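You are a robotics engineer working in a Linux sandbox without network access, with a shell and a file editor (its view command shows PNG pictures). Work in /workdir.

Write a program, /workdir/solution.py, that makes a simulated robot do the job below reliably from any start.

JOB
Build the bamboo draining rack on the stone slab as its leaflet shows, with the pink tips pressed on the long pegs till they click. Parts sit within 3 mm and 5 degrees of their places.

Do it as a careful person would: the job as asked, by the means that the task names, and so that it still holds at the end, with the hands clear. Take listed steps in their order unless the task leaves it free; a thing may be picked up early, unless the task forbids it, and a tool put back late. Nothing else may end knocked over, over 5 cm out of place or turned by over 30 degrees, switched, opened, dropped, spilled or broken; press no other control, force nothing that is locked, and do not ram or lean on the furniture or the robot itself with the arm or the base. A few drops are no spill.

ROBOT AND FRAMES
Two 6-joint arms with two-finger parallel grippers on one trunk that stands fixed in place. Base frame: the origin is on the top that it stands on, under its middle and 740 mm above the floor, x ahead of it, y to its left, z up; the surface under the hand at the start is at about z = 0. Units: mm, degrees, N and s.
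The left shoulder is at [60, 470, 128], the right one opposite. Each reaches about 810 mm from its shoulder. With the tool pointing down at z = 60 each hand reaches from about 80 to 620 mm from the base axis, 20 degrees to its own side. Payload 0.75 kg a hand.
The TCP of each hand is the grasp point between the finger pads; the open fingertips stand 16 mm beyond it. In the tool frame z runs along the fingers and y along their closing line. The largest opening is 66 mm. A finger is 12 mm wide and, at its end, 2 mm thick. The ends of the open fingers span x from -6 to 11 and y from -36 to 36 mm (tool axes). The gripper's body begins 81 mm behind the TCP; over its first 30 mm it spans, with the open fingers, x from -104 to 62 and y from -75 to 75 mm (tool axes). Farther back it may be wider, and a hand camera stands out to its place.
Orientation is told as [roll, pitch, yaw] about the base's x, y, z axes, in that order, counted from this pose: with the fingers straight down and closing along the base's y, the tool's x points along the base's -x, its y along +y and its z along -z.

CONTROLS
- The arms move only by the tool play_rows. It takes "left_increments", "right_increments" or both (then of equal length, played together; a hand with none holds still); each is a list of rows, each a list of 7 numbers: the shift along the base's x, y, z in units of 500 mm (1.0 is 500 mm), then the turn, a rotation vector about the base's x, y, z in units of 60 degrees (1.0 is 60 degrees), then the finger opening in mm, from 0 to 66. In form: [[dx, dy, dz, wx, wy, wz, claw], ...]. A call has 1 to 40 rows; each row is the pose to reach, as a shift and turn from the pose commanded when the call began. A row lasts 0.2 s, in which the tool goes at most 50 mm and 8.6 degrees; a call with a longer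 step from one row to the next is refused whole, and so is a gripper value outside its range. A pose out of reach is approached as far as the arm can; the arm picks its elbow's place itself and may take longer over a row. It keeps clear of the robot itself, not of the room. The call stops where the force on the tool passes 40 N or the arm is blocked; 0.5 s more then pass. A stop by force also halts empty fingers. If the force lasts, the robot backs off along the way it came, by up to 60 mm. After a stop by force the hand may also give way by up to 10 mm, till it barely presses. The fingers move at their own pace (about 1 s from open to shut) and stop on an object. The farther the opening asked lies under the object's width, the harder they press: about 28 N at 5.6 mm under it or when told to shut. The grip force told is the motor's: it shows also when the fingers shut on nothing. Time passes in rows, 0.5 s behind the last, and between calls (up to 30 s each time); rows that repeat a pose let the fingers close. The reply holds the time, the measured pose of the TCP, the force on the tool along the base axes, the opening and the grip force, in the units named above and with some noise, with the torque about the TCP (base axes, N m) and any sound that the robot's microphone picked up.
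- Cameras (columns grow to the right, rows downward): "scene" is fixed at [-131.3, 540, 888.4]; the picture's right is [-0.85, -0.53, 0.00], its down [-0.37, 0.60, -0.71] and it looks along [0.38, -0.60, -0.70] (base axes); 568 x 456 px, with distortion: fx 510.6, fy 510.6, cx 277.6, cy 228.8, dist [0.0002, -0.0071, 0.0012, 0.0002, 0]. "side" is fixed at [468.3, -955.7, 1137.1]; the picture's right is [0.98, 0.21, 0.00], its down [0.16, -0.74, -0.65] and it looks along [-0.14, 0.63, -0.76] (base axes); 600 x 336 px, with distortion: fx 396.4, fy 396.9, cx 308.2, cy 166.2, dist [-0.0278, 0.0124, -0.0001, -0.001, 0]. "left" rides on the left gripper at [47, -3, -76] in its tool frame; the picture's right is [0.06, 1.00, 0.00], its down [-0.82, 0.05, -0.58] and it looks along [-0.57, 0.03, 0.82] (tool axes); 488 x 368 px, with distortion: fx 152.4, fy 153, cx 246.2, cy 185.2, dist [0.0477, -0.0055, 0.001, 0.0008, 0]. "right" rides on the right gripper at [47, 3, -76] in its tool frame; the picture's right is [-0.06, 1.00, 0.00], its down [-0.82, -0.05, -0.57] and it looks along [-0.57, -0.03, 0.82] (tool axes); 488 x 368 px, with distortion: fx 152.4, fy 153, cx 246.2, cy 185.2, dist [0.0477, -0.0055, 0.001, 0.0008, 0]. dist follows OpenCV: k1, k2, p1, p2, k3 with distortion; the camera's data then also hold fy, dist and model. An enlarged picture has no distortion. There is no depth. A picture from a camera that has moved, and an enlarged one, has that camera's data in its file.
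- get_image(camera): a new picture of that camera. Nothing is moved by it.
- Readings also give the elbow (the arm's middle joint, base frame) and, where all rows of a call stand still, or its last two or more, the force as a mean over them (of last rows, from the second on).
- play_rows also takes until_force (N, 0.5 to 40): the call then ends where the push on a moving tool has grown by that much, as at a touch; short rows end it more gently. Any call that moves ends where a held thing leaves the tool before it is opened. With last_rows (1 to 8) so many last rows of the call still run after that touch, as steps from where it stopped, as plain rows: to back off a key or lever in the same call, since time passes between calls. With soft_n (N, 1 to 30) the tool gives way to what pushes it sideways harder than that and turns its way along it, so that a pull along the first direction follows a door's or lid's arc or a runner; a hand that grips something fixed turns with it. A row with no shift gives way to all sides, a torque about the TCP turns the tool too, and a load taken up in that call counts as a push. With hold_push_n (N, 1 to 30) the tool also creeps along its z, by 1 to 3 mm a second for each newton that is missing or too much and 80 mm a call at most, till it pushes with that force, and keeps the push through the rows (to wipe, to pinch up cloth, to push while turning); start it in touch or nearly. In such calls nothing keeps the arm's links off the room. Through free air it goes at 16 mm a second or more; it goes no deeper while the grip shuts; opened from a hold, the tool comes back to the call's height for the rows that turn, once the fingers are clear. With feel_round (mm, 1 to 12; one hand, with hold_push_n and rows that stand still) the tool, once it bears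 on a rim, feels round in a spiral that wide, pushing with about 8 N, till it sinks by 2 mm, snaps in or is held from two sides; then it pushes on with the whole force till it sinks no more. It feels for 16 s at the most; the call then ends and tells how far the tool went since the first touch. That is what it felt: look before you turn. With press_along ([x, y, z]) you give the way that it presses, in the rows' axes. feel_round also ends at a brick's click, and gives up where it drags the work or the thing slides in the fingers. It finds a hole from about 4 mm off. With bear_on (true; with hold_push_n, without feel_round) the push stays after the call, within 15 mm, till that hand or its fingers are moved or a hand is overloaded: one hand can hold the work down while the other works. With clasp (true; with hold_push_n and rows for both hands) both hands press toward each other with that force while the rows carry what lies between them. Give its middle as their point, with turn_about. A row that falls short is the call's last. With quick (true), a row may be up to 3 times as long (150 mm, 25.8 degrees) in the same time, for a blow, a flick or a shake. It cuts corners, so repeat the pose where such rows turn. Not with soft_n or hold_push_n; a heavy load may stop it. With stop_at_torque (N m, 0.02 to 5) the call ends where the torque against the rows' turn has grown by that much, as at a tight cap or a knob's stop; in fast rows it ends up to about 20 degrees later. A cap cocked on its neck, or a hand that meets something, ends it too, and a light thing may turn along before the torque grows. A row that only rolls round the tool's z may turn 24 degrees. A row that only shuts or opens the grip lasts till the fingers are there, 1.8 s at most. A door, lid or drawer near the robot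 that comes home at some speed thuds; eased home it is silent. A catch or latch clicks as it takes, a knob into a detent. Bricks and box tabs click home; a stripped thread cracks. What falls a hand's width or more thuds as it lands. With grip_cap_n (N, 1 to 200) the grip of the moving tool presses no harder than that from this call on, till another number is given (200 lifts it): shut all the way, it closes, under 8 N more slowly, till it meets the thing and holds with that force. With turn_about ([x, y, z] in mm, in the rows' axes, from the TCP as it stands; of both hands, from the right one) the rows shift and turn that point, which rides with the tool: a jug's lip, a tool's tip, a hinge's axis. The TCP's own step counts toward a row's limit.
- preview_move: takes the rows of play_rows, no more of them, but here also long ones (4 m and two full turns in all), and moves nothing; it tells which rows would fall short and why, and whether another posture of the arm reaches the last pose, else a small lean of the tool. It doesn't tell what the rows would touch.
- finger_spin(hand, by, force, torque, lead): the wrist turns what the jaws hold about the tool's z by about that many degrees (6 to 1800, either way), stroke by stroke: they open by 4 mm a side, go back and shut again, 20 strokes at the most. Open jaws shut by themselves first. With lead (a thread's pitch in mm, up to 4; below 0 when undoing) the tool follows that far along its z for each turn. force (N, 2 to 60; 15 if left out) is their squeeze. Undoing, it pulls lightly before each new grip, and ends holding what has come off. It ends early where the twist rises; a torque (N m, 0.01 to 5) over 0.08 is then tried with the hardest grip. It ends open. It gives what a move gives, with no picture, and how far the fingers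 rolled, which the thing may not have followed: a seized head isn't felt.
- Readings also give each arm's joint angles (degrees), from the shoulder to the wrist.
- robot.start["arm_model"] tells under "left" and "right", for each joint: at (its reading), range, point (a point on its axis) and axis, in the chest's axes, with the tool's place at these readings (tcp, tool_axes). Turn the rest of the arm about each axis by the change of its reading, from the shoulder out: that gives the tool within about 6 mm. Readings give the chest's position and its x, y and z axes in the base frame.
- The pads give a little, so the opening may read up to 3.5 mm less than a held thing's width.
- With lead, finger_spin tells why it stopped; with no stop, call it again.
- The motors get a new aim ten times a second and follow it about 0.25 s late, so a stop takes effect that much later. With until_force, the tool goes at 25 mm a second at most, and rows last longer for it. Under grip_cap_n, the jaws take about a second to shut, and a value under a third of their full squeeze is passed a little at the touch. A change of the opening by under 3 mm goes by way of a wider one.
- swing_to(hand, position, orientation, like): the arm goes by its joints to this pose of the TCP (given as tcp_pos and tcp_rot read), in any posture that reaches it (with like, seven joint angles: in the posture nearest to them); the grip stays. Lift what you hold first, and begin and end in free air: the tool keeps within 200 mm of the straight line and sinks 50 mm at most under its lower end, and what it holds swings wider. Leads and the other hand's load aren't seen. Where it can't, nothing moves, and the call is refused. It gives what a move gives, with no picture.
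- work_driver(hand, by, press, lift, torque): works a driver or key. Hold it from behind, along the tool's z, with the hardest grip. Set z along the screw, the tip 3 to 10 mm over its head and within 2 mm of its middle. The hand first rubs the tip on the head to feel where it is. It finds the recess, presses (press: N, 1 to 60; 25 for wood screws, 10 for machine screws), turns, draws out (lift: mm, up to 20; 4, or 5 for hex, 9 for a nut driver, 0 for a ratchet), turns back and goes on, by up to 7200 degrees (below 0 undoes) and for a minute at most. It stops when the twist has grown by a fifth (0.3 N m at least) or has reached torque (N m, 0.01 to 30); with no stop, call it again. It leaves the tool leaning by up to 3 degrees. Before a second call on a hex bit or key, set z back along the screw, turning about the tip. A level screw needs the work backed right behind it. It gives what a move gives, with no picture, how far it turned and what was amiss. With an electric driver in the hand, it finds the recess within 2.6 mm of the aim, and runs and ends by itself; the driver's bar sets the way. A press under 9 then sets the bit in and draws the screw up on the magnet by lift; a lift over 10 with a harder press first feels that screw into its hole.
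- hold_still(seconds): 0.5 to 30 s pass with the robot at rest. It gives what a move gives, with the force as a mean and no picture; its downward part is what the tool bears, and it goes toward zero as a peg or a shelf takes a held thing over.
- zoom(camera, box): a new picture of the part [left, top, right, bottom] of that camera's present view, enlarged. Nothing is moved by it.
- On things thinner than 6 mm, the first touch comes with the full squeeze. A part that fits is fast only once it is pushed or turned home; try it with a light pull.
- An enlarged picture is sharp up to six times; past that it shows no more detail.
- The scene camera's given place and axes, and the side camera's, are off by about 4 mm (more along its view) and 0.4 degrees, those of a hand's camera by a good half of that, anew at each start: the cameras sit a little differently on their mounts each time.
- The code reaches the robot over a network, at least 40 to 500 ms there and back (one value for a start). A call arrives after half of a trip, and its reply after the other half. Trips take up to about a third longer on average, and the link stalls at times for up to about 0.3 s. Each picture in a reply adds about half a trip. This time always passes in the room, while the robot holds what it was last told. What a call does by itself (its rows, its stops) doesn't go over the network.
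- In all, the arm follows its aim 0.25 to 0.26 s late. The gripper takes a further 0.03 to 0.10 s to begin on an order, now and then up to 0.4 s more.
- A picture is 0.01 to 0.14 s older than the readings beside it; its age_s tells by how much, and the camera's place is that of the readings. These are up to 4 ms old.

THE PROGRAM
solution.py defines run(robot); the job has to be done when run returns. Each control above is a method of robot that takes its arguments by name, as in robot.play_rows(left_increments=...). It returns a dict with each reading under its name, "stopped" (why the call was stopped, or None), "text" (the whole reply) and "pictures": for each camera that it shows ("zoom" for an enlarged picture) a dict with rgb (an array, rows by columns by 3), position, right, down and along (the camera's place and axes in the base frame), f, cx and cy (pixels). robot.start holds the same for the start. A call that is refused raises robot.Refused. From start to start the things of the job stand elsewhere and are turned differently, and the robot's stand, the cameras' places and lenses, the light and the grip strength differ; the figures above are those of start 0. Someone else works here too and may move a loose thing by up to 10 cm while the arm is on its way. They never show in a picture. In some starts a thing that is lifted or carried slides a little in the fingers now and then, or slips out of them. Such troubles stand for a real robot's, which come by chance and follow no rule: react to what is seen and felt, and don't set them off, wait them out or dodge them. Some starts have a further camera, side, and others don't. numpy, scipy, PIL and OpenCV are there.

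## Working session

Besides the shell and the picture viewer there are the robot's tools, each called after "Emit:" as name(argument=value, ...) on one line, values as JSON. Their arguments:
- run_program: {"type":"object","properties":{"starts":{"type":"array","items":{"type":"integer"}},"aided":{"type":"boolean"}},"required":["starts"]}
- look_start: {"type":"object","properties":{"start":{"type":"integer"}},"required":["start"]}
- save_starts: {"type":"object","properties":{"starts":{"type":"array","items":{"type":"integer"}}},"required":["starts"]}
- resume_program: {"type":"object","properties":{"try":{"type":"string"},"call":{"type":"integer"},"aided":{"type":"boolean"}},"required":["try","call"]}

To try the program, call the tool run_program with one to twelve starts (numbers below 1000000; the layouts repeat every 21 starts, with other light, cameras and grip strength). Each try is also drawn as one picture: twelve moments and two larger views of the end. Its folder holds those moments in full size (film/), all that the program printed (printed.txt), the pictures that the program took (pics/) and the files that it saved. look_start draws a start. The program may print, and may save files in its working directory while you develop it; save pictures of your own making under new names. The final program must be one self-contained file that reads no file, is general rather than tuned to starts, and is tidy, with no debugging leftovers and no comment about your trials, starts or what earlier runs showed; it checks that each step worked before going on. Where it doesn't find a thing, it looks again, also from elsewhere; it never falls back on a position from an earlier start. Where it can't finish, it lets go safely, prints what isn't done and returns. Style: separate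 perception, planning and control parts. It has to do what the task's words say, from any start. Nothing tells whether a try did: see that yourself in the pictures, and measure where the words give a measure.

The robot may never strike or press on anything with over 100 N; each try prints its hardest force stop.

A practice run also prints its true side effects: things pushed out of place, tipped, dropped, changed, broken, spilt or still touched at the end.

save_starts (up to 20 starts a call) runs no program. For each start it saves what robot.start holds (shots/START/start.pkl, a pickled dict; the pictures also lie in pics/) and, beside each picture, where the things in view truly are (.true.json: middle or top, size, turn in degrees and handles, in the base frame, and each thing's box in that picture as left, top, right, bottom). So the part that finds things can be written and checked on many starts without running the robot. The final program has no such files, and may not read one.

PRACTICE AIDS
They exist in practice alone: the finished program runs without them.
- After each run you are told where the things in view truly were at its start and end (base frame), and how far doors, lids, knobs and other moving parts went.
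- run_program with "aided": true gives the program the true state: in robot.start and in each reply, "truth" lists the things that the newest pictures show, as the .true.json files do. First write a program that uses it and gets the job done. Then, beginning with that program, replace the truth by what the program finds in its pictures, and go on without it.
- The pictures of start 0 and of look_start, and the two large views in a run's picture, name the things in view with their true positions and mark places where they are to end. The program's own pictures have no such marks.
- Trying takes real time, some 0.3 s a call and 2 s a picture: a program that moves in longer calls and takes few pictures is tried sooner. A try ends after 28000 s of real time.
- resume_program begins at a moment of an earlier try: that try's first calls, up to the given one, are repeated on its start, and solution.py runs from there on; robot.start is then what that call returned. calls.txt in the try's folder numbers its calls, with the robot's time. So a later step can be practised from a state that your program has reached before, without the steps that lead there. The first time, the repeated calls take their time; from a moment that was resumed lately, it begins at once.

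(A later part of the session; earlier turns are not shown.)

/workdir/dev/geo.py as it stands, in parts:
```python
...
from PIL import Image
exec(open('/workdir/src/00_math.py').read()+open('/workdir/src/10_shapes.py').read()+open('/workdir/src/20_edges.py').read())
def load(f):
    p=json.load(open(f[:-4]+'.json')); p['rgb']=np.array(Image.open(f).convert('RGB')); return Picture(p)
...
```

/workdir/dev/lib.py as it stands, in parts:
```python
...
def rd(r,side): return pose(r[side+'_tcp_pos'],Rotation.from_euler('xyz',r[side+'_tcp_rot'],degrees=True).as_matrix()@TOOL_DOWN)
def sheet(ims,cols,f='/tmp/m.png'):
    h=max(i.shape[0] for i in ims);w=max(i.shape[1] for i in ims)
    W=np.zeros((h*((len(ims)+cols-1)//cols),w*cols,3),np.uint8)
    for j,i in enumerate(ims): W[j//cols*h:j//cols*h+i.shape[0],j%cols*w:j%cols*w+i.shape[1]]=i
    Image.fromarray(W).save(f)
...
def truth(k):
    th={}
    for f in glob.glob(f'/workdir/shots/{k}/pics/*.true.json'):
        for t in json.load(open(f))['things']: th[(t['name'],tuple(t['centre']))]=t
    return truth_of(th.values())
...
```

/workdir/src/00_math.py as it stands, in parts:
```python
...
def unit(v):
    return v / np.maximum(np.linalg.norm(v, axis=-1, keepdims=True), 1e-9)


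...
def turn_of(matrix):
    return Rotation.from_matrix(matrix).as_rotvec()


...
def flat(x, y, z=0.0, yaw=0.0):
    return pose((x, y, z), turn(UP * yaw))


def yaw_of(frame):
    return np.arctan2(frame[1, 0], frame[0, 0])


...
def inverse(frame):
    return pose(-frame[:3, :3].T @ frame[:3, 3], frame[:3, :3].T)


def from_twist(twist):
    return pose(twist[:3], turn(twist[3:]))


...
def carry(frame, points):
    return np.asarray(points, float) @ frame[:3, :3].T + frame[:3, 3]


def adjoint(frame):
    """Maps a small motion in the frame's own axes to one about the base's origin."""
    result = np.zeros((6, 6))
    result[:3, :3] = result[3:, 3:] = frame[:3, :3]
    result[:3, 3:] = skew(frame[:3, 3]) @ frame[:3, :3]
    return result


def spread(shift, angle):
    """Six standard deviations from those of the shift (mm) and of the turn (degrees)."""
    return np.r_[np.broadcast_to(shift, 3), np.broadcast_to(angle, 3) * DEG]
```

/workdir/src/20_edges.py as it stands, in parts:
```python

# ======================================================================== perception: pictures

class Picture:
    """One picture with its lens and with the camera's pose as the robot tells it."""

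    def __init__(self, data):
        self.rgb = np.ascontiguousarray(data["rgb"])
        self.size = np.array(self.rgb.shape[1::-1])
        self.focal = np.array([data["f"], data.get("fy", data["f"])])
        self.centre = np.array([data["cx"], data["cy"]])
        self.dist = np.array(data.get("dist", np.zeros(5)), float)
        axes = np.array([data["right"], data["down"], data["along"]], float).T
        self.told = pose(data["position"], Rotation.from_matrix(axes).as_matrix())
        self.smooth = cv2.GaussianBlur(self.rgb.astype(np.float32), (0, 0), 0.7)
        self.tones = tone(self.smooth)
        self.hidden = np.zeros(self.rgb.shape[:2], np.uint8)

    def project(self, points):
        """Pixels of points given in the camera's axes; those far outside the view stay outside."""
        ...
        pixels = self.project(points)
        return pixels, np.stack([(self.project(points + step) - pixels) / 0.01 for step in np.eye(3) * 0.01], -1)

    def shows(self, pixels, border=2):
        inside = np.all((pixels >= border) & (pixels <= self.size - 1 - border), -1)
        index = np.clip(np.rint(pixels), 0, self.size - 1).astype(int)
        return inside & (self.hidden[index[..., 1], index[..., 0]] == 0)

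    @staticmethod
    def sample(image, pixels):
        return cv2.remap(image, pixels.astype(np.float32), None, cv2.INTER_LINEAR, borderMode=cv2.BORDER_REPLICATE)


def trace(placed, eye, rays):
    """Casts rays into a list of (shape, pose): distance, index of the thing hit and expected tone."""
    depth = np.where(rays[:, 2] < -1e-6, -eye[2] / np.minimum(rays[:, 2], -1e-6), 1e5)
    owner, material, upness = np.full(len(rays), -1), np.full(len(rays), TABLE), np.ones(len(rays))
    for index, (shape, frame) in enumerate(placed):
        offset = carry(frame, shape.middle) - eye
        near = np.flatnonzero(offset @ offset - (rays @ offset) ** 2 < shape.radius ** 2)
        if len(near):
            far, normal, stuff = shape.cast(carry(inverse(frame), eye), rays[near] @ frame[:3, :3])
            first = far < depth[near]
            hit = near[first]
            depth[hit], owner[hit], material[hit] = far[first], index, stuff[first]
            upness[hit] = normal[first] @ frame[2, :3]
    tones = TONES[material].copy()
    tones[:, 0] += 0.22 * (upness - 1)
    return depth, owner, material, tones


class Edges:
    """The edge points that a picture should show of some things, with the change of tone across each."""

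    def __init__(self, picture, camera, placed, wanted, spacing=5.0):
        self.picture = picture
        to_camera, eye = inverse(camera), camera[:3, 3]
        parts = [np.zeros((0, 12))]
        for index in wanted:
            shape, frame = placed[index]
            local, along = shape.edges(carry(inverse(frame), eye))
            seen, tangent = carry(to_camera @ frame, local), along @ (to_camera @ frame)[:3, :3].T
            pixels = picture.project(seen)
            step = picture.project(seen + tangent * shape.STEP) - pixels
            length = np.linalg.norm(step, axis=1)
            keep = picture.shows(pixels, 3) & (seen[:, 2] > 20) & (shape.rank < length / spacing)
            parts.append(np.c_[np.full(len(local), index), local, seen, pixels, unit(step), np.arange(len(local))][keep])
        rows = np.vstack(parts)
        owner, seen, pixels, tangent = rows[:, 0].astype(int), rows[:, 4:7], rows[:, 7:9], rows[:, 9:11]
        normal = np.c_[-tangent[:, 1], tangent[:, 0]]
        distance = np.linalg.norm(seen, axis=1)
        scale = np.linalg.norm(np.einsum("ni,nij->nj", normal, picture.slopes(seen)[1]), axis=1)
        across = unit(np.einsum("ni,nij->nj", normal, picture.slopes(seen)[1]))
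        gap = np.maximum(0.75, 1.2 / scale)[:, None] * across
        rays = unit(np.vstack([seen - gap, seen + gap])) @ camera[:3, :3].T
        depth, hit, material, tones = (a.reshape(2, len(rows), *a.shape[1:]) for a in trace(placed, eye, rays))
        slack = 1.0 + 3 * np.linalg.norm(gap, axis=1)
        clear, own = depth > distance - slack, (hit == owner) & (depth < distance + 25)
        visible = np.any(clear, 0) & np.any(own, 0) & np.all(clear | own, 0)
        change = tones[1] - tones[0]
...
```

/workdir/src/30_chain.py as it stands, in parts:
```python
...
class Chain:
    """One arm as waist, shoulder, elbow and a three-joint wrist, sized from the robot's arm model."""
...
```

View /tmp/m.png

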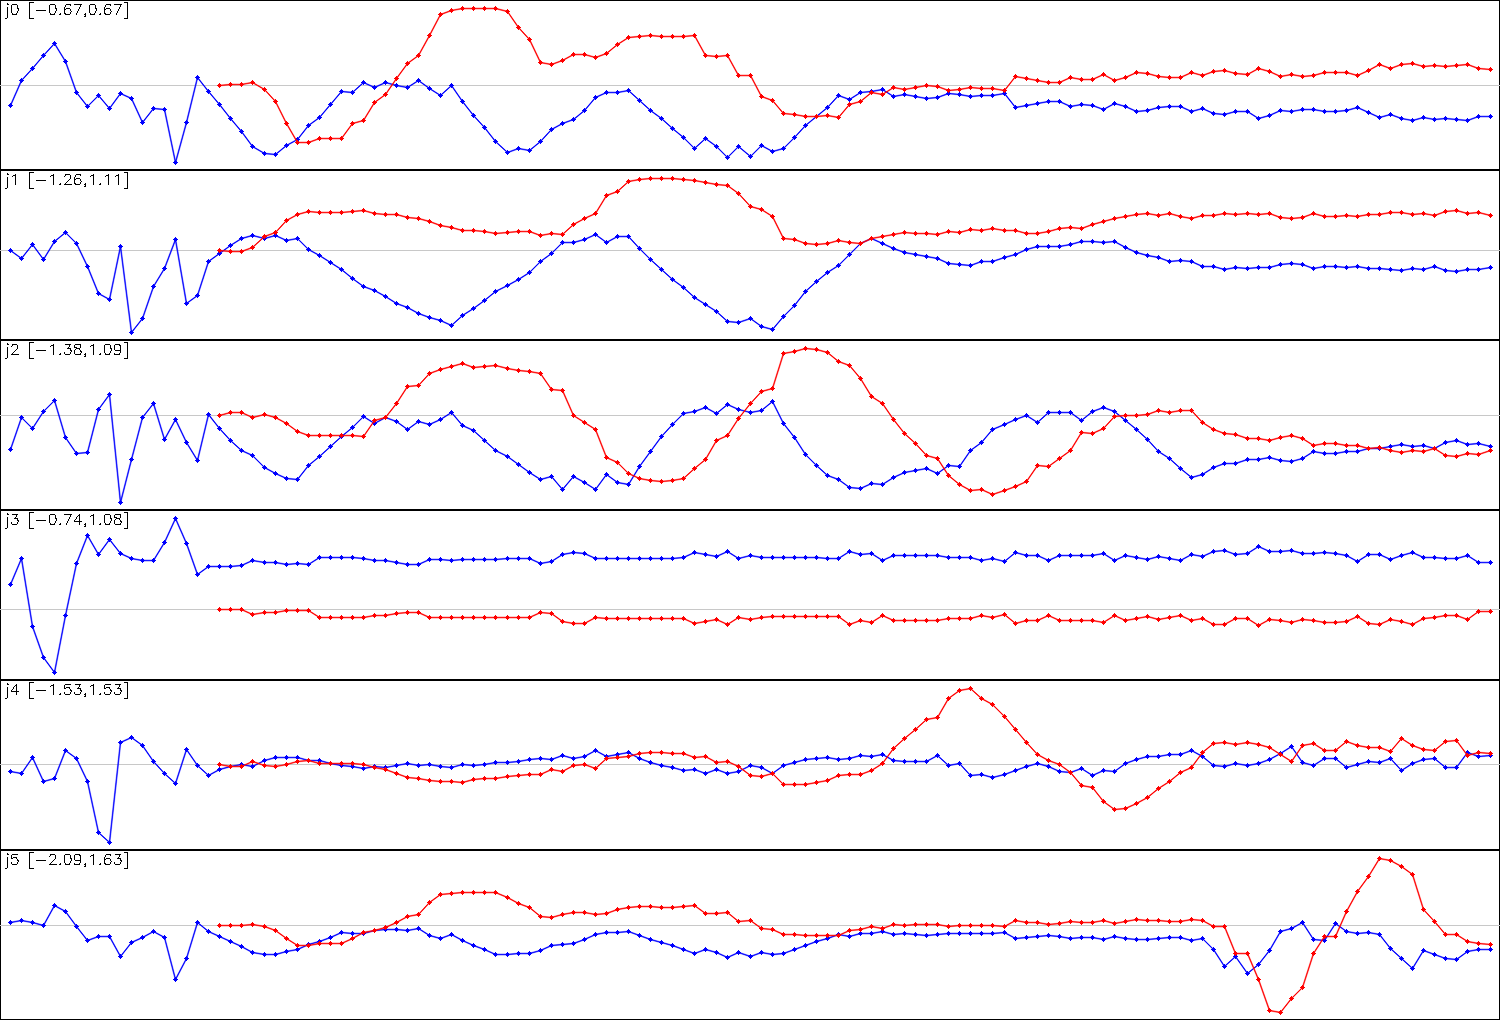

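```bash
cd /workdir; cat > src/10_shapes.py <<'EOF'

# ======================================================================== perception: shapes

def tone(rgb):
    """Brightness and two hues on a log scale, so that exposure and colour cast only shift them."""
    logs = np.log(np.asarray(rgb, np.float32) + 10)
    return logs @ np.array([[1 / 6, 1, -0.7], [1 / 6, 0, 1.4], [1 / 6, -1, -0.7]], np.float32)


TABLE, STONE, BAMBOO, PINK, WHITE, GREEN, STEEL = range(7)
TONES = tone([(150, 152, 155), (88, 90, 94), (205, 152, 85), (210, 145, 140), (215, 212, 208),
              (58, 68, 64), (150, 150, 150)])


class Shape:
    """A rigid part as boxes and upright cones, with points along the edges that it can show."""

    STEP = 1.5

    def __init__(self, material):
        self.material = material
        self.boxes, self.cones, self.holes, self.rows = [], [], [], []

    def add_box(self, low, high):
        self.boxes.append((low, high))

    def add_point(self, corner, along, face, other, fillet):
        """A point of the edge, rounded by the fillet, between two faces with the given normals."""
        face, other = np.array(face, float), np.array(other, float)
        self.rows.append(np.r_[corner - fillet * (face + other) / (1 + face @ other), along, face, other, fillet, 0])

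    def add_line(self, start, end, face, other, fillet, margin=1.0):
        start, end = np.array(start, float), np.array(end, float)
        along = unit(end - start)
        for s in np.arange(margin + self.STEP / 2, np.linalg.norm(end - start) - margin, self.STEP):
            self.add_point(start + s * along, along, face, other, fillet)

    def add_ring(self, x, y, z, radius, face=(0, 1), other=(0, 1), fillet=0.0):
        """A circular edge; the normals of its faces are given as (outward, upward)."""
        count = int(max(12, 2 * np.pi * radius / self.STEP))
        for angle in np.arange(count) * 2 * np.pi / count:
            out = np.array([np.cos(angle), np.sin(angle), 0])
            self.add_point(out * radius + (x, y, z), np.cross(UP, out), out * face[0] + UP * face[1],
                           out * other[0] + UP * other[1], fillet)

    def add_hole(self, x, y, z, radius, through=np.inf):
        self.holes.append((x, y, z, radius, through))
        self.add_ring(x, y, z, radius)

    def add_turned(self, x, y, profile, material=None):
        """A turned solid from its profile of (radius, height, fillet), bottom first."""
        normals = [(0, -1)]
        for (r0, z0, f0), (r1, z1, f1) in zip(profile, profile[1:]):
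            normals.append(unit(np.array([z1 - z0, r0 - r1], float)))
            if z1 > z0:
                self.cones.append((x, y, r0, z0, r1, z1, self.material if material is None else material))
            if z1 > z0 and r0 == r1:
                for z in np.arange(z0 + f0 + self.STEP / 2, z1 - f1, self.STEP):
                    self.rows += [np.r_[x, y, z, UP, np.zeros(6), r0, side] for side in (-1, 1)]
        for (radius, z, fillet), face, other in zip(profile, normals, normals[1:] + [(0, 1)]):
            self.add_ring(x, y, z, radius, face, other, fillet)

    def add_prism(self, outline, half_width, fillet):
        """The edges of an anticlockwise outline in x and z, drawn out along y."""
        corners = np.array([(x, 0, z) for x, z in outline], float)
        across = np.array([0.0, 1.0, 0.0])
        for before, here, after in zip(np.roll(corners, 1, 0), corners, np.roll(corners, -1, 0)):
            face, last = unit(np.cross(across, after - here)), unit(np.cross(across, here - before))
            for side in (-across, across):
                self.add_line(here + side * half_width, after + side * half_width, face, side, fillet)
            if last @ (after - here) < 0:
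                self.add_line(here - across * half_width, here + across * half_width, face, last, fillet)

    def add_block(self, half_length, half_width, height, fillet):
        self.add_box((-half_length, -half_width, 0), (half_length, half_width, height))
        self.add_prism([(-half_length, 0), (half_length, 0), (half_length, height), (-half_length, height)],
                       half_width, fillet)

    def finish(self):
        self.rows = np.array(self.rows)
        self.rank = (np.arange(len(self.rows)) * 0.381966) % 1
        self.fillet = np.where(self.rows[:, 13] == 0, self.rows[:, 12], 0)
        self.boxes = np.array(self.boxes, float).reshape(-1, 2, 3)
        corners = [c for box in self.boxes for c in box]
        for x, y, r0, z0, r1, z1, _ in self.cones:
            corners += [(x - max(r0, r1), y - max(r0, r1), z0), (x + max(r0, r1), y + max(r0, r1), z1)]
        self.low, self.high = np.min(corners, 0), np.max(corners, 0)
        self.middle = (self.low + self.high) / 2
        return self

    def edges(self, eye):
        """Edge points and their tangents as seen from the eye, all in the part's own frame."""
        centre, along, face, other = (self.rows[:, i:i + 3] for i in (0, 3, 6, 9))
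        radius, side = self.rows[:, 12:13], self.rows[:, 13:14]
        sight = eye - centre
        normal, outward = unit(np.cross(along, sight)), unit(face + other)
        normal *= np.where(side != 0, side, np.sign(np.sum(normal * outward, 1, keepdims=True)))
        both = (np.sum(face * sight, 1) > 0) & (np.sum(other * sight, 1) > 0)
        normal[both] = outward[both]
        return centre + radius * normal, along

    @staticmethod
    def enter(low, high, eye, rays):
        """Which rays meet a box, at what distance and through the face of which axis."""
        a, b = (low - eye) / rays, (high - eye) / rays
        near, far = np.minimum(a, b), np.maximum(a, b)
        first = np.maximum(np.maximum(near[:, 0], near[:, 1]), near[:, 2])
        last = np.minimum(np.minimum(far[:, 0], far[:, 1]), far[:, 2])
        return (first < last) & (last > 0), first, near

    def cast(self, eye, rays):
        """For each ray: distance to the first hit, the normal there and the material."""
        depth = np.full(len(rays), np.inf)
        normal = np.zeros((len(rays), 3))
        material = np.full(len(rays), self.material)
        for low, high in self.boxes:
            meets, first, near = self.enter(low, high, eye, rays)
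            hit = np.flatnonzero(meets & (first < depth))
            depth[hit], normal[hit] = first[hit], -np.eye(3)[near[hit].argmax(1)] * np.sign(rays[hit])
        for x, y, r0, z0, r1, z1, stuff in self.cones:
            origin = eye - (x, y, z0)
            slope = (r1 - r0) / (z1 - z0)
            base = r0 + slope * origin[2]
            a = rays[:, 0] ** 2 + rays[:, 1] ** 2 - (slope * rays[:, 2]) ** 2
            b = rays[:, :2] @ origin[:2] - base * slope * rays[:, 2]
            square = b * b - a * (origin[:2] @ origin[:2] - base * base)
            wall = (-b - np.sqrt(np.abs(square))) / np.where(np.abs(a) < 1e-12, 1e-12, a)
            height = origin[2] + wall * rays[:, 2]
            hit = (square > 0) & (height > 0) & (height < z1 - z0) & (wall > 0) & (wall < depth)
            outward = unit(origin[:2] + wall[hit, None] * rays[hit, :2])
            depth[hit], material[hit] = wall[hit], stuff
            normal[hit] = unit(np.c_[outward, np.full(len(outward), -slope)])
            for level, radius, sign in ((z1 - z0, r1, 1), (0, r0, -1)):
                lid = (level - origin[2]) / rays[:, 2]
                inside = np.sum((origin[:2] + lid[:, None] * rays[:, :2]) ** 2, 1) < radius ** 2
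                hit = inside & (lid > 0) & (lid < depth)
                depth[hit], normal[hit], material[hit] = lid[hit], UP * sign, stuff
        hit = np.flatnonzero(np.isfinite(depth))
        points = eye + depth[hit, None] * rays[hit]
        for x, y, z, radius, through in self.holes:
            inside = (np.hypot(points[:, 0] - x, points[:, 1] - y) < radius) & (np.abs(points[:, 2] - z) < 0.1)
            normal[hit[inside]] = -UP
            leave = points[inside] - rays[hit[inside]] / rays[hit[inside], 2:] * through
            depth[hit[inside][np.hypot(leave[:, 0] - x, leave[:, 1] - y) < radius]] = np.inf
        return depth, normal, material


SLAB_TOP, PIN_HEIGHT, PIN_X, GAUGE = 14.0, 8.0, 112.5, 50.0
RAIL_HEIGHT, NOTCH_FLOOR, NOTCHES, DOWEL_X, DOWEL_HEIGHT = 24.0, 16.0, (-135.0, -90.0, -45.0, 0.0), 95.0, 13.0
BAR_HEIGHT, BAR_LAP, PLATE_HEIGHT = 20.0, 6.0, 14.0
LONG_PEG, SHORT_PEG, SPIGOT = 125.0, 80.0, 10.0
HOLDER_TOP, HOLDER_FLOOR, HOLDER_PITCH, HOLDER_ROWS = 26.0, 6.0, 41.0, 22.0
TIP_RADIUS, TIP_HEIGHT = 8.5, 18.5
CUP_RADIUS, CUP_HEIGHT = 21.7, 105.0
EASED = 0.6


def slab_shape():
    shape = Shape(STONE)
    shape.add_box((-160, -80, 4), (160, 80, SLAB_TOP))
    for s in (-1, 1):
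        shape.add_line((-160, s * 80, SLAB_TOP), (160, s * 80, SLAB_TOP), UP, (0, s, 0), 2.5, 6)
        shape.add_line((s * 160, -80, SLAB_TOP), (s * 160, 80, SLAB_TOP), UP, (s, 0, 0), 2.5, 6)
        for x in (-PIN_X, PIN_X):
            shape.add_turned(x, s * GAUGE, [(3, SLAB_TOP, 0), (3, SLAB_TOP + PIN_HEIGHT, 1)], STEEL)
    return shape.finish()


def rail_shape():
    shape = Shape(BAMBOO)
    outline, ends = [(-155, 0), (155, 0), (155, RAIL_HEIGHT)], [155]
    for x in NOTCHES[::-1]:
        high, low = x + 10.35, x - 10.35
        outline += [(high, RAIL_HEIGHT), (high, NOTCH_FLOOR), (low, NOTCH_FLOOR), (low, RAIL_HEIGHT)]
        ends += [high, low]
        shape.add_hole(x, 0, NOTCH_FLOOR, 6.5, 99)
    shape.add_prism(outline + [(-155, RAIL_HEIGHT)], 11, EASED)
    shape.add_box((-155, -11, 0), (155, 11, NOTCH_FLOOR))
    for high, low in np.reshape(ends + [-155], (-1, 2)):
        shape.add_box((low, -11, 0), (high, 11, RAIL_HEIGHT))
    shape.add_turned(DOWEL_X, 0, [(4, RAIL_HEIGHT, 0), (4, RAIL_HEIGHT + DOWEL_HEIGHT, 1.2)])
    shape.holes = [hole[:4] + (1e4,) for hole in shape.holes]
    return shape.finish()


def bar_shape():
    shape = Shape(BAMBOO)
    outline = [(72, 0), (72, BAR_HEIGHT), (-72, BAR_HEIGHT), (-72, 0)]
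    for x in (-GAUGE, GAUGE):
        outline += [(x - 11.5, 0), (x - 11.5, BAR_LAP), (x + 11.5, BAR_LAP), (x + 11.5, 0)]
        shape.add_hole(x, 0, BAR_HEIGHT, 6.5, BAR_HEIGHT - BAR_LAP)
    shape.add_prism(outline, 10, EASED)
    shape.add_box((-72, -10, BAR_LAP), (72, 10, BAR_HEIGHT))
    for low, high in ((-72, -GAUGE - 11.5), (11.5 - GAUGE, GAUGE - 11.5), (GAUGE + 11.5, 72)):
        shape.add_box((low, -10, 0), (high, 10, BAR_LAP))
    return shape.finish()


def plate_shape():
    shape = Shape(BAMBOO)
    shape.add_block(72, 29, PLATE_HEIGHT, EASED)
    for x, radius in ((-GAUGE, 4.6), (0, 22.4), (GAUGE, 4.6)):
        shape.add_hole(x, 0, PLATE_HEIGHT, radius, PLATE_HEIGHT)
    return shape.finish()


def peg_shape(length):
    shape = Shape(BAMBOO)
    neck = length - SPIGOT
    top = [(6, neck, 1.0), (4, neck, 0), (4, length, 1.2)] if length == LONG_PEG else [(6, length, 1.8)]
    shape.add_turned(0, 0, [(6, 0, 1.8)] + top)
    return shape.finish()


def holder_shape():
    shape = Shape(GREEN)
    shape.add_block(75.5, 37, HOLDER_TOP, 0.0)
    return shape.finish()


def tip_shape():
    shape = Shape(PINK)
    shape.add_turned(0, 0, [(TIP_RADIUS, 0, 0.5), (TIP_RADIUS, TIP_HEIGHT - 4, 0.5), (4.5, TIP_HEIGHT, 0.5)])
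    return shape.finish()


def cup_shape():
    shape = Shape(WHITE)
    shape.add_turned(0, 0, [(CUP_RADIUS, 0, 2), (CUP_RADIUS, CUP_HEIGHT, 0.6)])
    shape.add_hole(0, 0, CUP_HEIGHT, 18)
    return shape.finish()


SHAPES = {"slab": slab_shape(), "rail": rail_shape(), "bar": bar_shape(), "plate": plate_shape(),
          "long peg": peg_shape(LONG_PEG), "short peg": peg_shape(SHORT_PEG), "holder": holder_shape(),
          "tip": tip_shape(), "cup": cup_shape()}

EOF
python3 - <<'EOF'
s=open('/workdir/src/10_shapes.py').read()
s=s.replace("through=np.inf","through=1e4").replace("NOTCH_FLOOR, 6.5, 99)","NOTCH_FLOOR, 6.5)").replace("    shape.holes = [hole[:4] + (1e4,) for hole in shape.holes]\n","")
open('/workdir/src/10_shapes.py','w').write(s)
s=open('/workdir/src/20_edges.py').read()
s=s[:s.index("def trace(")]
s=s.replace('''        self.hidden = np.zeros(self.rgb.shape[:2], np.uint8)
''','''        self.hidden = np.zeros(self.rgb.shape[:2], np.uint8)
        self.maps = {}
''')
s=s.replace('''    @staticmethod
    def sample(''','''    def distances(self, hue, heading):
        """Pixels to the nearest step of one kind of tone that rises toward one of twelve headings."""
        if hue not in self.maps:
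            level = self.tones @ STEP_KINDS[hue]
            rise = [cv2.Sobel(level, cv2.CV_32F, dx, 1 - dx) / 8 for dx in (1, 0)]
            size = np.hypot(*rise)
            ridge = size >= 0.75 * cv2.dilate(size, np.ones((3, 3), np.uint8))
            self.maps[hue] = np.where((size > STEP_FLOORS[hue]) & ridge, np.arctan2(rise[1], rise[0]), 99)
        if (hue, heading) not in self.maps:
            angle = self.maps[hue]
            step = (angle < 9) & (np.cos(angle - np.float32(heading * 30 * DEG)) > np.cos(27 * DEG))
            self.maps[hue, heading] = cv2.distanceTransform((~step).astype(np.uint8), cv2.DIST_L2, 3)
        return self.maps[hue, heading]

    @staticmethod
    def sample(''')
s=s.replace('''class Picture:''','''STEP_KINDS = unit(np.array([(1, 0, 0), (0.05, 0.97, 0.25), (0, 0.8, -0.6)], np.float32))
STEP_FLOORS = (0.016, 0.07, 0.045)


class Picture:''')
s+='''def trace(placed, eye, rays):
    """Casts rays into a list of (shape, pose): distance, index of the thing hit, material and expected tone."""
    depth = np.where(rays[:, 2] < -1e-6, -eye[2] / np.minimum(rays[:, 2], -1e-6), 1e5) + 5
    owner, material, upness = np.full(len(rays), -1), np.full(len(rays), TABLE), np.ones(len(rays))
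    for index, (shape, frame) in enumerate(placed):
        origin, local = carry(inverse(frame), eye), rays @ frame[:3, :3] + 1e-12
        near = np.flatnonzero(shape.enter(shape.low, shape.high, origin, local)[0])
        if len(near):
            far, normal, stuff = shape.cast(origin, local[near])
            first = far < depth[near]
            hit = near[first]
            depth[hit], owner[hit], material[hit] = far[first], index, stuff[first]
            upness[hit] = normal[first] @ frame[2, :3]
    tones = TONES[material].copy()
    tones[:, 0] += 0.22 * (upness - 1)
    return depth, owner, material, tones


class Edges:
    """The edge points that a picture should show of some things, with the change of tone across each."""

    def __init__(self, picture, camera, placed, wanted, spacing=5.0):
        self.picture = picture
        to_camera, eye = inverse(camera), camera[:3, 3]
        parts = [np.zeros((0, 10))]
        for index in wanted:
            shape, frame = placed[index]
            local, along = shape.edges(carry(inverse(frame), eye))
            seen, tangent = carry(to_camera @ frame, local), along @ (to_camera @ frame)[:3, :3].T
            pixels = picture.project(seen)
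            step = picture.project(seen + tangent * shape.STEP) - pixels
            share = np.linalg.norm(step, axis=1) / spacing
            keep = picture.shows(pixels, 3) & (seen[:, 2] > 20) & (shape.rank < share)
            length = shape.STEP / np.clip(share, 0.01, 1)
            parts.append(np.c_[np.full(len(local), index), seen, pixels, unit(step), shape.fillet, length][keep])
        rows = np.vstack(parts)
        owner, seen, tangent, fillet = rows[:, 0].astype(int), rows[:, 1:4], rows[:, 6:8], rows[:, 8]
        normal, slopes = np.c_[-tangent[:, 1], tangent[:, 0]], picture.slopes(seen)[1]
        across = np.einsum("ni,nij->nj", normal, slopes)
        scale, distance = np.linalg.norm(across, axis=1), np.linalg.norm(seen, axis=1)
        gap = np.maximum(0.6, 1.1 / scale) + 0.42 * fillet
        aside = gap[:, None] * unit(across)
        rays = unit(np.vstack([seen - aside, seen + aside])) @ camera[:3, :3].T
        depth, hit, material, tones = (a.reshape(2, len(rows), *a.shape[1:]) for a in trace(placed, eye, rays))
        clear, own = depth > distance - 1 - 2 * gap, (hit == owner) & (depth < distance + 25)
        change = tones[1] - tones[0]
        contrast = np.linalg.norm(change, axis=1)
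        outline = material[0] != material[1]
        keep = (np.any(clear, 0) & np.any(own, 0) & np.all(clear | own, 0) & (contrast > 0.12)
                & (outline | np.isin(material[0], (BAMBOO, WHITE, PINK))) & np.all(material != STEEL, 0))
        self.owner, self.pixels, self.scale = owner[keep], rows[keep, 4:6], scale[keep]
        self.normal, self.tangent = normal[keep], tangent[keep]
        self.contrast, self.change = contrast[keep], unit(change[keep])
        self.points = carry(camera, seen[keep])
        self.slopes = slopes[keep] @ camera[:3, :3].T
        self.noise = np.hypot(0.3, scale * (0.12 + fillet * np.where(outline, 0.08, 0.3)))[keep]
        self.share = np.minimum(rows[keep, 9] / 8, 1)

    def __len__(self):
        return len(self.owner)

    def motion(self):
        """How each point's pixel moves with a small motion of its thing (n by 2 by 6)."""
        return np.concatenate([self.slopes, np.cross(self.points[:, None], self.slopes)], 2)

    def nearness(self, rows, pixels, width):
        """How well trial pixels (trials by points by 2) of the given points lie on steps of their kind."""
        likeness = self.change[rows] @ STEP_KINDS.T
        hue = np.argmax(np.abs(likeness) * (1, 1.3, 1.2), 1)
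        rise = self.normal[rows] * np.sign(likeness[np.arange(len(hue)), hue])[:, None]
        heading = np.rint(np.arctan2(rise[:, 1], rise[:, 0]) / (30 * DEG)).astype(int) % 12
        x, y = (np.clip(pixels[..., i] + 0.5, 0, self.picture.size[i] - 1).astype(int) for i in (0, 1))
        far = np.empty(x.shape, np.float32)
        for kind in set(zip(hue, heading)):
            same = (hue == kind[0]) & (heading == kind[1])
            far[:, same] = self.picture.distances(*kind)[y[:, same], x[:, same]]
        shown = (self.picture.hidden[y, x] == 0) & (x > 0) & (y > 0)
        shown &= (x < self.picture.size[0] - 1) & (y < self.picture.size[1] - 1)
        return np.where(shown, 1 / (1 + (np.minimum(far, 999) / width) ** 2), 0.3)

    def search(self, reach):
        """Looks across each point for steps of the expected kind: their offsets and strengths, best four."""
        offsets = np.arange(-reach - 2, reach + 2.1, 0.5)
        line = self.pixels[:, None] + offsets[:, None] * self.normal[:, None]
        tones, colours = (sum(Picture.sample(image, line + s * self.tangent[:, None]) for s in (-1.2, 0, 1.2)) / 3
                          for image in (self.picture.tones, self.picture.smooth))
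        level = np.einsum("nkc,nc->nk", tones, self.change)
        strength = (level[:, 6:] - level[:, :-6]) / self.contrast[:, None]
        peak = (strength[:, 1:-1] >= strength[:, :-2]) & (strength[:, 1:-1] > strength[:, 2:])
        strength = np.where(peak & self.picture.shows(line[:, 4:-4]), strength[:, 1:-1], 0)
        best = np.argsort(-strength, 1)[:, :4]
        row, at = np.arange(len(self))[:, None], best + 4
        step = colours[row, at + 4] - colours[row, at - 4]
        window = np.einsum("nmkc,nmc->nmk", colours[row[..., None], at[..., None] + np.arange(-4, 5)], step)
        rise = np.maximum(np.diff(window, axis=-1), 0) ** 2 + 1e-9
        fine = (rise * np.arange(-3.5, 4)).sum(-1) / rise.sum(-1)
        strength = strength[row, best]
        return offsets[at] + 0.5 * fine, np.where(strength > 0.22, np.minimum(strength, 0.8), 0)

'''
open('/workdir/src/20_edges.py','w').write(s)
EOF
cat > src/40_belief.py <<'EOF'

# ======================================================================== perception: the filter

class Node:
    """Something with an uncertain pose on its parent, or in the base frame if it has none."""

    size = 6

    def __init__(self, value, parent=None):
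        self.value, self.parent, self.span = value, parent, None

    def pose(self):
        return self.value if self.parent is None else self.parent.pose() @ self.value

    def shifted(self, value, change):
        return value @ from_twist(change)

    def jacobian(self, count):
        result = np.zeros((6, count)) if self.parent is None else self.parent.jacobian(count)
        result[:, self.span] = adjoint(self.pose())
        return result


class Thing(Node):
    def __init__(self, kind, value, parent=None):
        super().__init__(value, parent)
        self.kind, self.shape = kind, SHAPES[kind]
        self.built = False


class Belief:
    """All uncertain poses with their joint covariance, corrected by the edges seen in pictures."""

    def __init__(self):
        self.nodes, self.things, self.cov = [], [], np.zeros((0, 0))
        self.random = np.random.default_rng(0)

    def add(self, node, sigma):
        start = len(self.cov)
        node.span = slice(start, start + node.size)
        self.cov = np.pad(self.cov, (0, node.size))
        self.cov[node.span, node.span] = np.diag(np.square(sigma))
        self.nodes.append(node)
        if isinstance(node, Thing):
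            self.things.append(node)
        return node

    def remove(self, thing):
        keep = np.r_[:thing.span.start, thing.span.stop:len(self.cov)]
        self.cov = self.cov[np.ix_(keep, keep)]
        self.nodes.remove(thing)
        self.things.remove(thing)
        for node in self.nodes:
            if node.span.start > thing.span.start:
                node.span = slice(node.span.start - thing.size, node.span.stop - thing.size)

    def loosen(self, node, sigma, about=None):
        """Adds doubt to a pose; sigma is in the node's own axes or in those of the frame `about`."""
        change = np.eye(6) if about is None else adjoint(inverse(node.pose()) @ about)
        self.cov[node.span, node.span] += change @ np.diag(np.square(sigma)) @ change.T

    def put(self, node, parent, value, sigma, about=None):
        """Gives a node a new parent and pose, and forgets what was known of the old one."""
        node.parent, node.value = parent, value
        self.cov[node.span, :] = self.cov[:, node.span] = 0
        self.loosen(node, sigma, about)

    def doubt(self, node, other, frame):
        """Standard deviations of one node's pose against another's, in the axes of a frame."""
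        rows = adjoint(inverse(frame)) @ (node.jacobian(len(self.cov)) - other.jacobian(len(self.cov)))
        return np.sqrt(np.abs(np.diag(rows @ self.cov @ rows.T)))

    def snapshot(self):
        return [(node, node.parent, node.value) for node in self.nodes], self.cov.copy()

    def restore(self, snapshot):
        for node, parent, value in snapshot[0]:
            node.parent, node.value = parent, value
        self.cov = snapshot[1].copy()

    def shift(self, snapshot, change):
        for node, _, value in snapshot[0]:
            node.value = node.shifted(value, change[node.span])

    def measure(self, rows, misses, sigma):
        """A linear measurement: rows times the change of the state should equal the misses."""
        gain = self.cov @ rows.T @ np.linalg.inv(rows @ self.cov @ rows.T + np.diag(np.square(sigma)))
        self.shift(self.snapshot(), gain @ misses)
        self.cov = self.cov - gain @ rows @ self.cov

    def edges(self, picture, camera, wanted):
        placed = [(thing.shape, thing.pose()) for thing in self.things]
        indices = [self.things.index(thing) for thing in wanted]
        edges = Edges(picture, camera.pose(), placed, indices)
        slot = np.zeros(len(placed), int)
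        slot[indices] = np.arange(len(indices))
        edges.slot = slot[edges.owner]
        return edges

    def relative(self, camera, wanted, edges):
        """Rows for the things' motions against the camera, and the pixels' motions by those."""
        count = len(self.cov)
        links = np.vstack([thing.jacobian(count) for thing in wanted]) - np.tile(camera.jacobian(count), (len(wanted), 1))
        motion = np.zeros((len(edges), 2, len(wanted), 6))
        motion[np.arange(len(edges)), :, edges.slot] = edges.motion()
        return links, motion.reshape(len(edges), 2, -1)

    def coarse(self, edges, links, motion):
        """Searches the likely range of the state for the change that lays the edges on the picture's."""
        rows = self.random.permutation(len(edges))[:260]
        moves = motion[rows].reshape(2 * len(rows), -1) @ links
        gain = self.cov @ moves.T
        power, modes = np.linalg.eigh(moves @ gain)
        reach = np.sqrt(np.maximum(power[::-1][:8], 1e-9) / len(rows))
        count = max(1, np.count_nonzero(reach > 1.2))
        modes, reach = modes[:, ::-1][:, :count], reach[:count]
        moves = (modes * reach * np.sqrt(len(rows))).astype(np.float32)
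        normal = edges.normal[rows]
        weight = 1 / (0.15 + np.mean((normal @ normal.T) ** 8, 1))
        trials = self.random.normal(size=(int(np.clip(12 * reach[0] * reach[min(1, count - 1)], 200, 1500)), count)) * 1.3
        trials[0] = 0
        widths = np.geomspace(max(reach[0] / 3, 2), 1.2, 6)
        for width in widths:
            pixels = edges.pixels[rows].astype(np.float32) + (trials.astype(np.float32) @ moves.T).reshape(len(trials), -1, 2)
            score = edges.nearness(rows, pixels, width) @ weight / weight.sum() - 0.004 * np.sum(trials ** 2, 1)
            best = trials[np.argsort(-score)[:20]]
            jitter = self.random.normal(size=(260, count)) * np.minimum(0.7 * width / reach, 0.7)
            trials = np.vstack([best, np.repeat(best, 13, 0) + jitter * self.random.uniform(0.3, 1.3, (260, 1))])
        return gain @ (modes @ (best[0] / (reach * np.sqrt(len(rows)))))

    def fit(self, picture, camera, wanted):
        """Corrects the state by one picture; returns the last edges and which of them were met."""
        prior, change, window = self.snapshot(), np.zeros(len(self.cov)), None
        for stage in range(4):
            edges = self.edges(picture, camera, wanted)
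            if len(edges) < 6:
                self.restore(prior)
                return edges, np.zeros(len(edges), bool)
            links, motion = self.relative(camera, wanted, edges)
            rows = np.einsum("ni,nij->nj", edges.normal, motion)
            gain = self.cov @ links.T
            inner = links @ gain
            doubt = np.sqrt(np.abs(np.sum(rows @ inner * rows, 1)))
            if stage == 0 and np.percentile(doubt, 80) > 2.5:
                change = self.coarse(edges, links, motion)
                self.shift(prior, change)
                continue
            window = 4.0 if window is None else 1.5
            offsets, strengths = edges.search(3 * window)
            base = rows @ (links @ change)
            moved, index = np.zeros(len(edges)), np.arange(len(edges))
            for step in range(4):
                gate = np.hypot(np.minimum(doubt, window * 0.55 ** step), 1.8 * edges.noise)
                merit = strengths / (1 + ((offsets - moved[:, None]) / gate[:, None]) ** 2) ** 2
                pick = merit.argmax(1)
                miss = offsets[index, pick]
                weight = merit[index, pick] / 0.8 * edges.share / (edges.noise ** 2 + 0.1 * gate ** 2)
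                information = rows.T @ (rows * weight[:, None])
                solver = np.linalg.inv(np.eye(len(inner)) + information @ inner)
                change = gain @ (solver @ (rows.T @ (weight * (miss + base))))
                moved = rows @ (links @ change) - base
            self.shift(prior, change)
            if window < 2 and np.percentile(np.abs(moved), 90) < 0.8:
                break
        self.cov = self.cov - gain @ solver @ information @ gain.T
        self.cov = (self.cov + self.cov.T) / 2
        met = np.any((strengths > 0) & (np.abs(offsets - moved[:, None]) < 0.4 + 2.2 * edges.noise[:, None]), 1)
        return edges, met

    @staticmethod
    def support(edges, met, slot):
        """The share of a thing's edges that were met, in the worst direction of the picture."""
        own = edges.slot == slot
        normal = edges.normal[own]
        whole = normal.T @ normal + 2 * np.eye(2)
        part = normal[met[own]].T @ normal[met[own]] + 2 * np.mean(met[own]) * np.eye(2)
        return float(np.min(np.linalg.eigvals(np.linalg.solve(whole, part)).real))

    def observe(self, picture, camera, wanted):
        """Fits a picture, leaving out things that aren't where believed; returns each one's support."""
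        prior, result = self.snapshot(), {}
        while wanted:
            edges, met = self.fit(picture, camera, wanted)
            counts = np.bincount(edges.slot, minlength=len(wanted))
            found = {thing: self.support(edges, met, i) for i, thing in enumerate(wanted) if counts[i] >= 8}
            result.update(found)
            amiss = [thing for thing, value in found.items() if value < 0.3]
            if found and not amiss:
                break
            self.restore(prior)
            wanted = [thing for thing in found if thing not in amiss]
        return result

EOF
cat >> dev/lib.py <<'EOF'
def overlay(belief,picture,camera,wanted=None,k=1.5,text=''):
    im=cv2.resize(picture.rgb,None,fx=k,fy=k,interpolation=cv2.INTER_CUBIC)
    m=cv2.resize(picture.hidden,None,fx=k,fy=k,interpolation=cv2.INTER_NEAREST)>0
    im[m,2]=np.minimum(im[m,2].astype(int)+60,255)
    e=belief.edges(picture,camera,wanted or belief.things)
    if len(e):
        off,st=e.search(4); met=np.any((st>0)&(np.abs(off)<.4+2.2*e.noise[:,None]),1)
        for px,ok in zip(e.pixels,met): cv2.circle(im,tuple((((px+.5)*k-.5)*16).astype(int)),16,(0,255,0) if ok else (255,0,0),-1,cv2.LINE_AA,4)
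    cv2.putText(im,text,(4,im.shape[0]-8),0,.5,(255,255,0))
    return im
EOF
cat > dev/errs.py <<'EOF'
exec(open('/workdir/dev/lib.py').read())
k=int(sys.argv[1])
L=pickle.load(open(f'runs/005_start{k}/log.pkl','rb')); S=L[0][1]
B=Belief()
for kind,T in truth(k):
    if kind=='slab' and k==16: T=flat(273,-185,0,-88*DEG)
    B.add(Thing(kind,T),spread([.3,.3,.01],[.01,.01,.3]) if 'peg' not in kind else spread([.3,.3,.01],[1,1,.01]))
cam=B.add(Node(np.eye(4)),spread(1,1))
ch=Chain(S['arm_model']['right'],np.array(S['chest position']))
X=inverse(rd(S,'right'))@Picture(S['pictures']['right']).told
out=[];ims=[];last=None;corr=np.eye(4);t0=time.time()
for e in L[1:]:
    if e[0]!='pic' or 'grip' in e[1]: continue
    p=Picture(e[3]); dark=(p.smooth.max(2)<(42 if p.focal[0]<200 else 52)).astype(np.uint8)
    p.hidden=cv2.dilate(cv2.morphologyEx(dark,cv2.MORPH_OPEN,np.ones((5,5),np.uint8)),np.ones((7,7),np.uint8))
    if p.focal[0]<200: p.hidden[190:]=1
    if e[2]['clock']!=last:
        B.put(cam,None,p.told@corr,spread(6,2.5) if e[1]=='pose' else spread(1,.4)); out.append(None)
    last=e[2]['clock']
    sup=B.observe(p,cam,list(B.things)); corr=inverse(p.told)@cam.value
    Tr=p.told@inverse(X); Tt=cam.value@inverse(X)
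    sd=np.sqrt(np.diag(B.cov[cam.span,cam.span]))
    out[-1]=(e[1],Tr,Tt,B.cov[cam.span,cam.span].copy(),e[2])
    if e[1]=='pose' and p.focal[0]>200: print(Tr[:3,3],f'{yaw_of(Tr@pose(rotation=TOOL_DOWN))/DEG:.0f}',Tt[:3,3]-Tr[:3,3],turn_of(Tt[:3,:3]@Tr[:3,:3].T)/DEG,'sd',sd[:3].max().round(2),(sd[3:].max()/DEG).round(2),' '.join(f'{t.kind[0]}{v:.1f}' for t,v in sup.items()))
    if len(ims)<36: ims.append(overlay(B,p,cam,k=1.2))
print(time.time()-t0,len(out))
pickle.dump((out,X,S['arm_model'],S['chest position']),open(f'/tmp/errs{k}.pkl','wb'))
sheet([ims[i] for i in (0,1,6,7,16,17)],3)
EOF
python3 dev/errs.py 0
```

```text
[ 302.49 -140.26  202.2 ] -0 [-0.96 -0.41 -0.63] [-0.69 -0.14 -0.92] sd 0.39 0.08 s1.0 r0.9 r1.0
[ 298.08 -139.    201.  ] 45 [-0.77 -2.34 -0.53] [-0.59 -0.25 -0.92] sd 0.41 0.07 s1.0 r1.0 r0.9 b0.9 b1.0
[ 299.31 -140.32  200.04] 90 [ 0.91 -3.83 -0.46] [-0.31 -0.26 -0.83] sd 0.37 0.06 s1.0 r0.9 r0.9 b0.9
[ 300.67 -139.62  123.23] 90 [ 0.97 -3.45 -0.6 ] [-0.52 -0.25 -0.83] sd 0.27 0.07 s1.0 r1.0 r0.9 b1.0
[ 299.88 -141.84  118.12] 45 [-0.89 -2.47 -0.28] [-0.67 -0.3  -0.85] sd 0.36 0.09 s1.0 r1.0 r1.0
[ 299.28 -141.66  118.06] 0 [-1.57 -1.09 -0.54] [-0.61 -0.17 -0.78] sd 0.43 0.08 s1.0 r0.8
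[ 299.41 -141.46  118.47] -45 [-0.43  0.47 -0.93] [-0.36 -0.15 -0.72] sd 0.31 0.08 s0.9 r0.8
[ 300.21 -139.91  121.01] -90 [ 1.23  1.25 -0.84] [-0.52  0.02 -0.81] sd 0.26 0.07 s1.0 r0.9 r1.0 b1.0
[300.64 -19.69 119.69] -90 [ 1.27 -0.19 -0.83] [-0.12 -0.09 -0.56] sd 0.35 0.1 s1.0 r1.0 r1.0
[300.92  20.9  118.72] -1 [ 0.02 -1.48  0.24] [-0.55  0.17 -0.75] sd 0.68 0.17 s1.0 r0.9 b0.9 b0.8
[379.84 -58.58 112.01] 1 [-1.25 -0.67 -0.05] [-0.62 -0.06 -0.89] sd 0.32 0.09 s1.0 r1.0 r0.9
[ 381.22 -217.16  167.94] 0 [-1.67 -0.5   0.08] [-0.63  0.09 -0.89] sd 0.3 0.07 s1.0 r0.9 r0.9
[ 240.36 -220.53  205.77] 0 [-0.86 -0.08 -0.07] [-0.75 -0.07 -0.94] sd 0.32 0.05 s0.3 r0.9 r1.0 b0.6 l0.8 l0.7 s1.0 s1.0 s0.8
[238.33 -62.76 197.98] -0 [-1.19 -0.38 -0.57] [-0.71 -0.35 -0.91] sd 0.26 0.05 s0.4 r0.9 b0.9 b1.0 b0.9 b1.0
[257.13 -58.84  84.33] -0 [-0.01 -1.03 -0.61] [-0.7  -0.28 -0.66] sd 0.74 0.25 s1.0 b0.0
[ 340.61 -161.21   71.13] 0 [-1.58 -0.74 -0.02] [-0.73  0.01 -0.8 ] sd 1.9 0.37 s1.0 r1.0
[ 302.45 -139.85  259.9 ] 0 [-1.3  -0.   -0.55] [-0.67 -0.22 -0.93] sd 0.31 0.05 s1.0 r1.0 r0.9 b0.9
[ 299.03 -139.75  147.68] 0 [-1.21 -1.03 -0.5 ] [-0.63 -0.12 -0.85] sd 0.32 0.06 s1.0 r1.0 r1.0
15.0462965965271 74
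```

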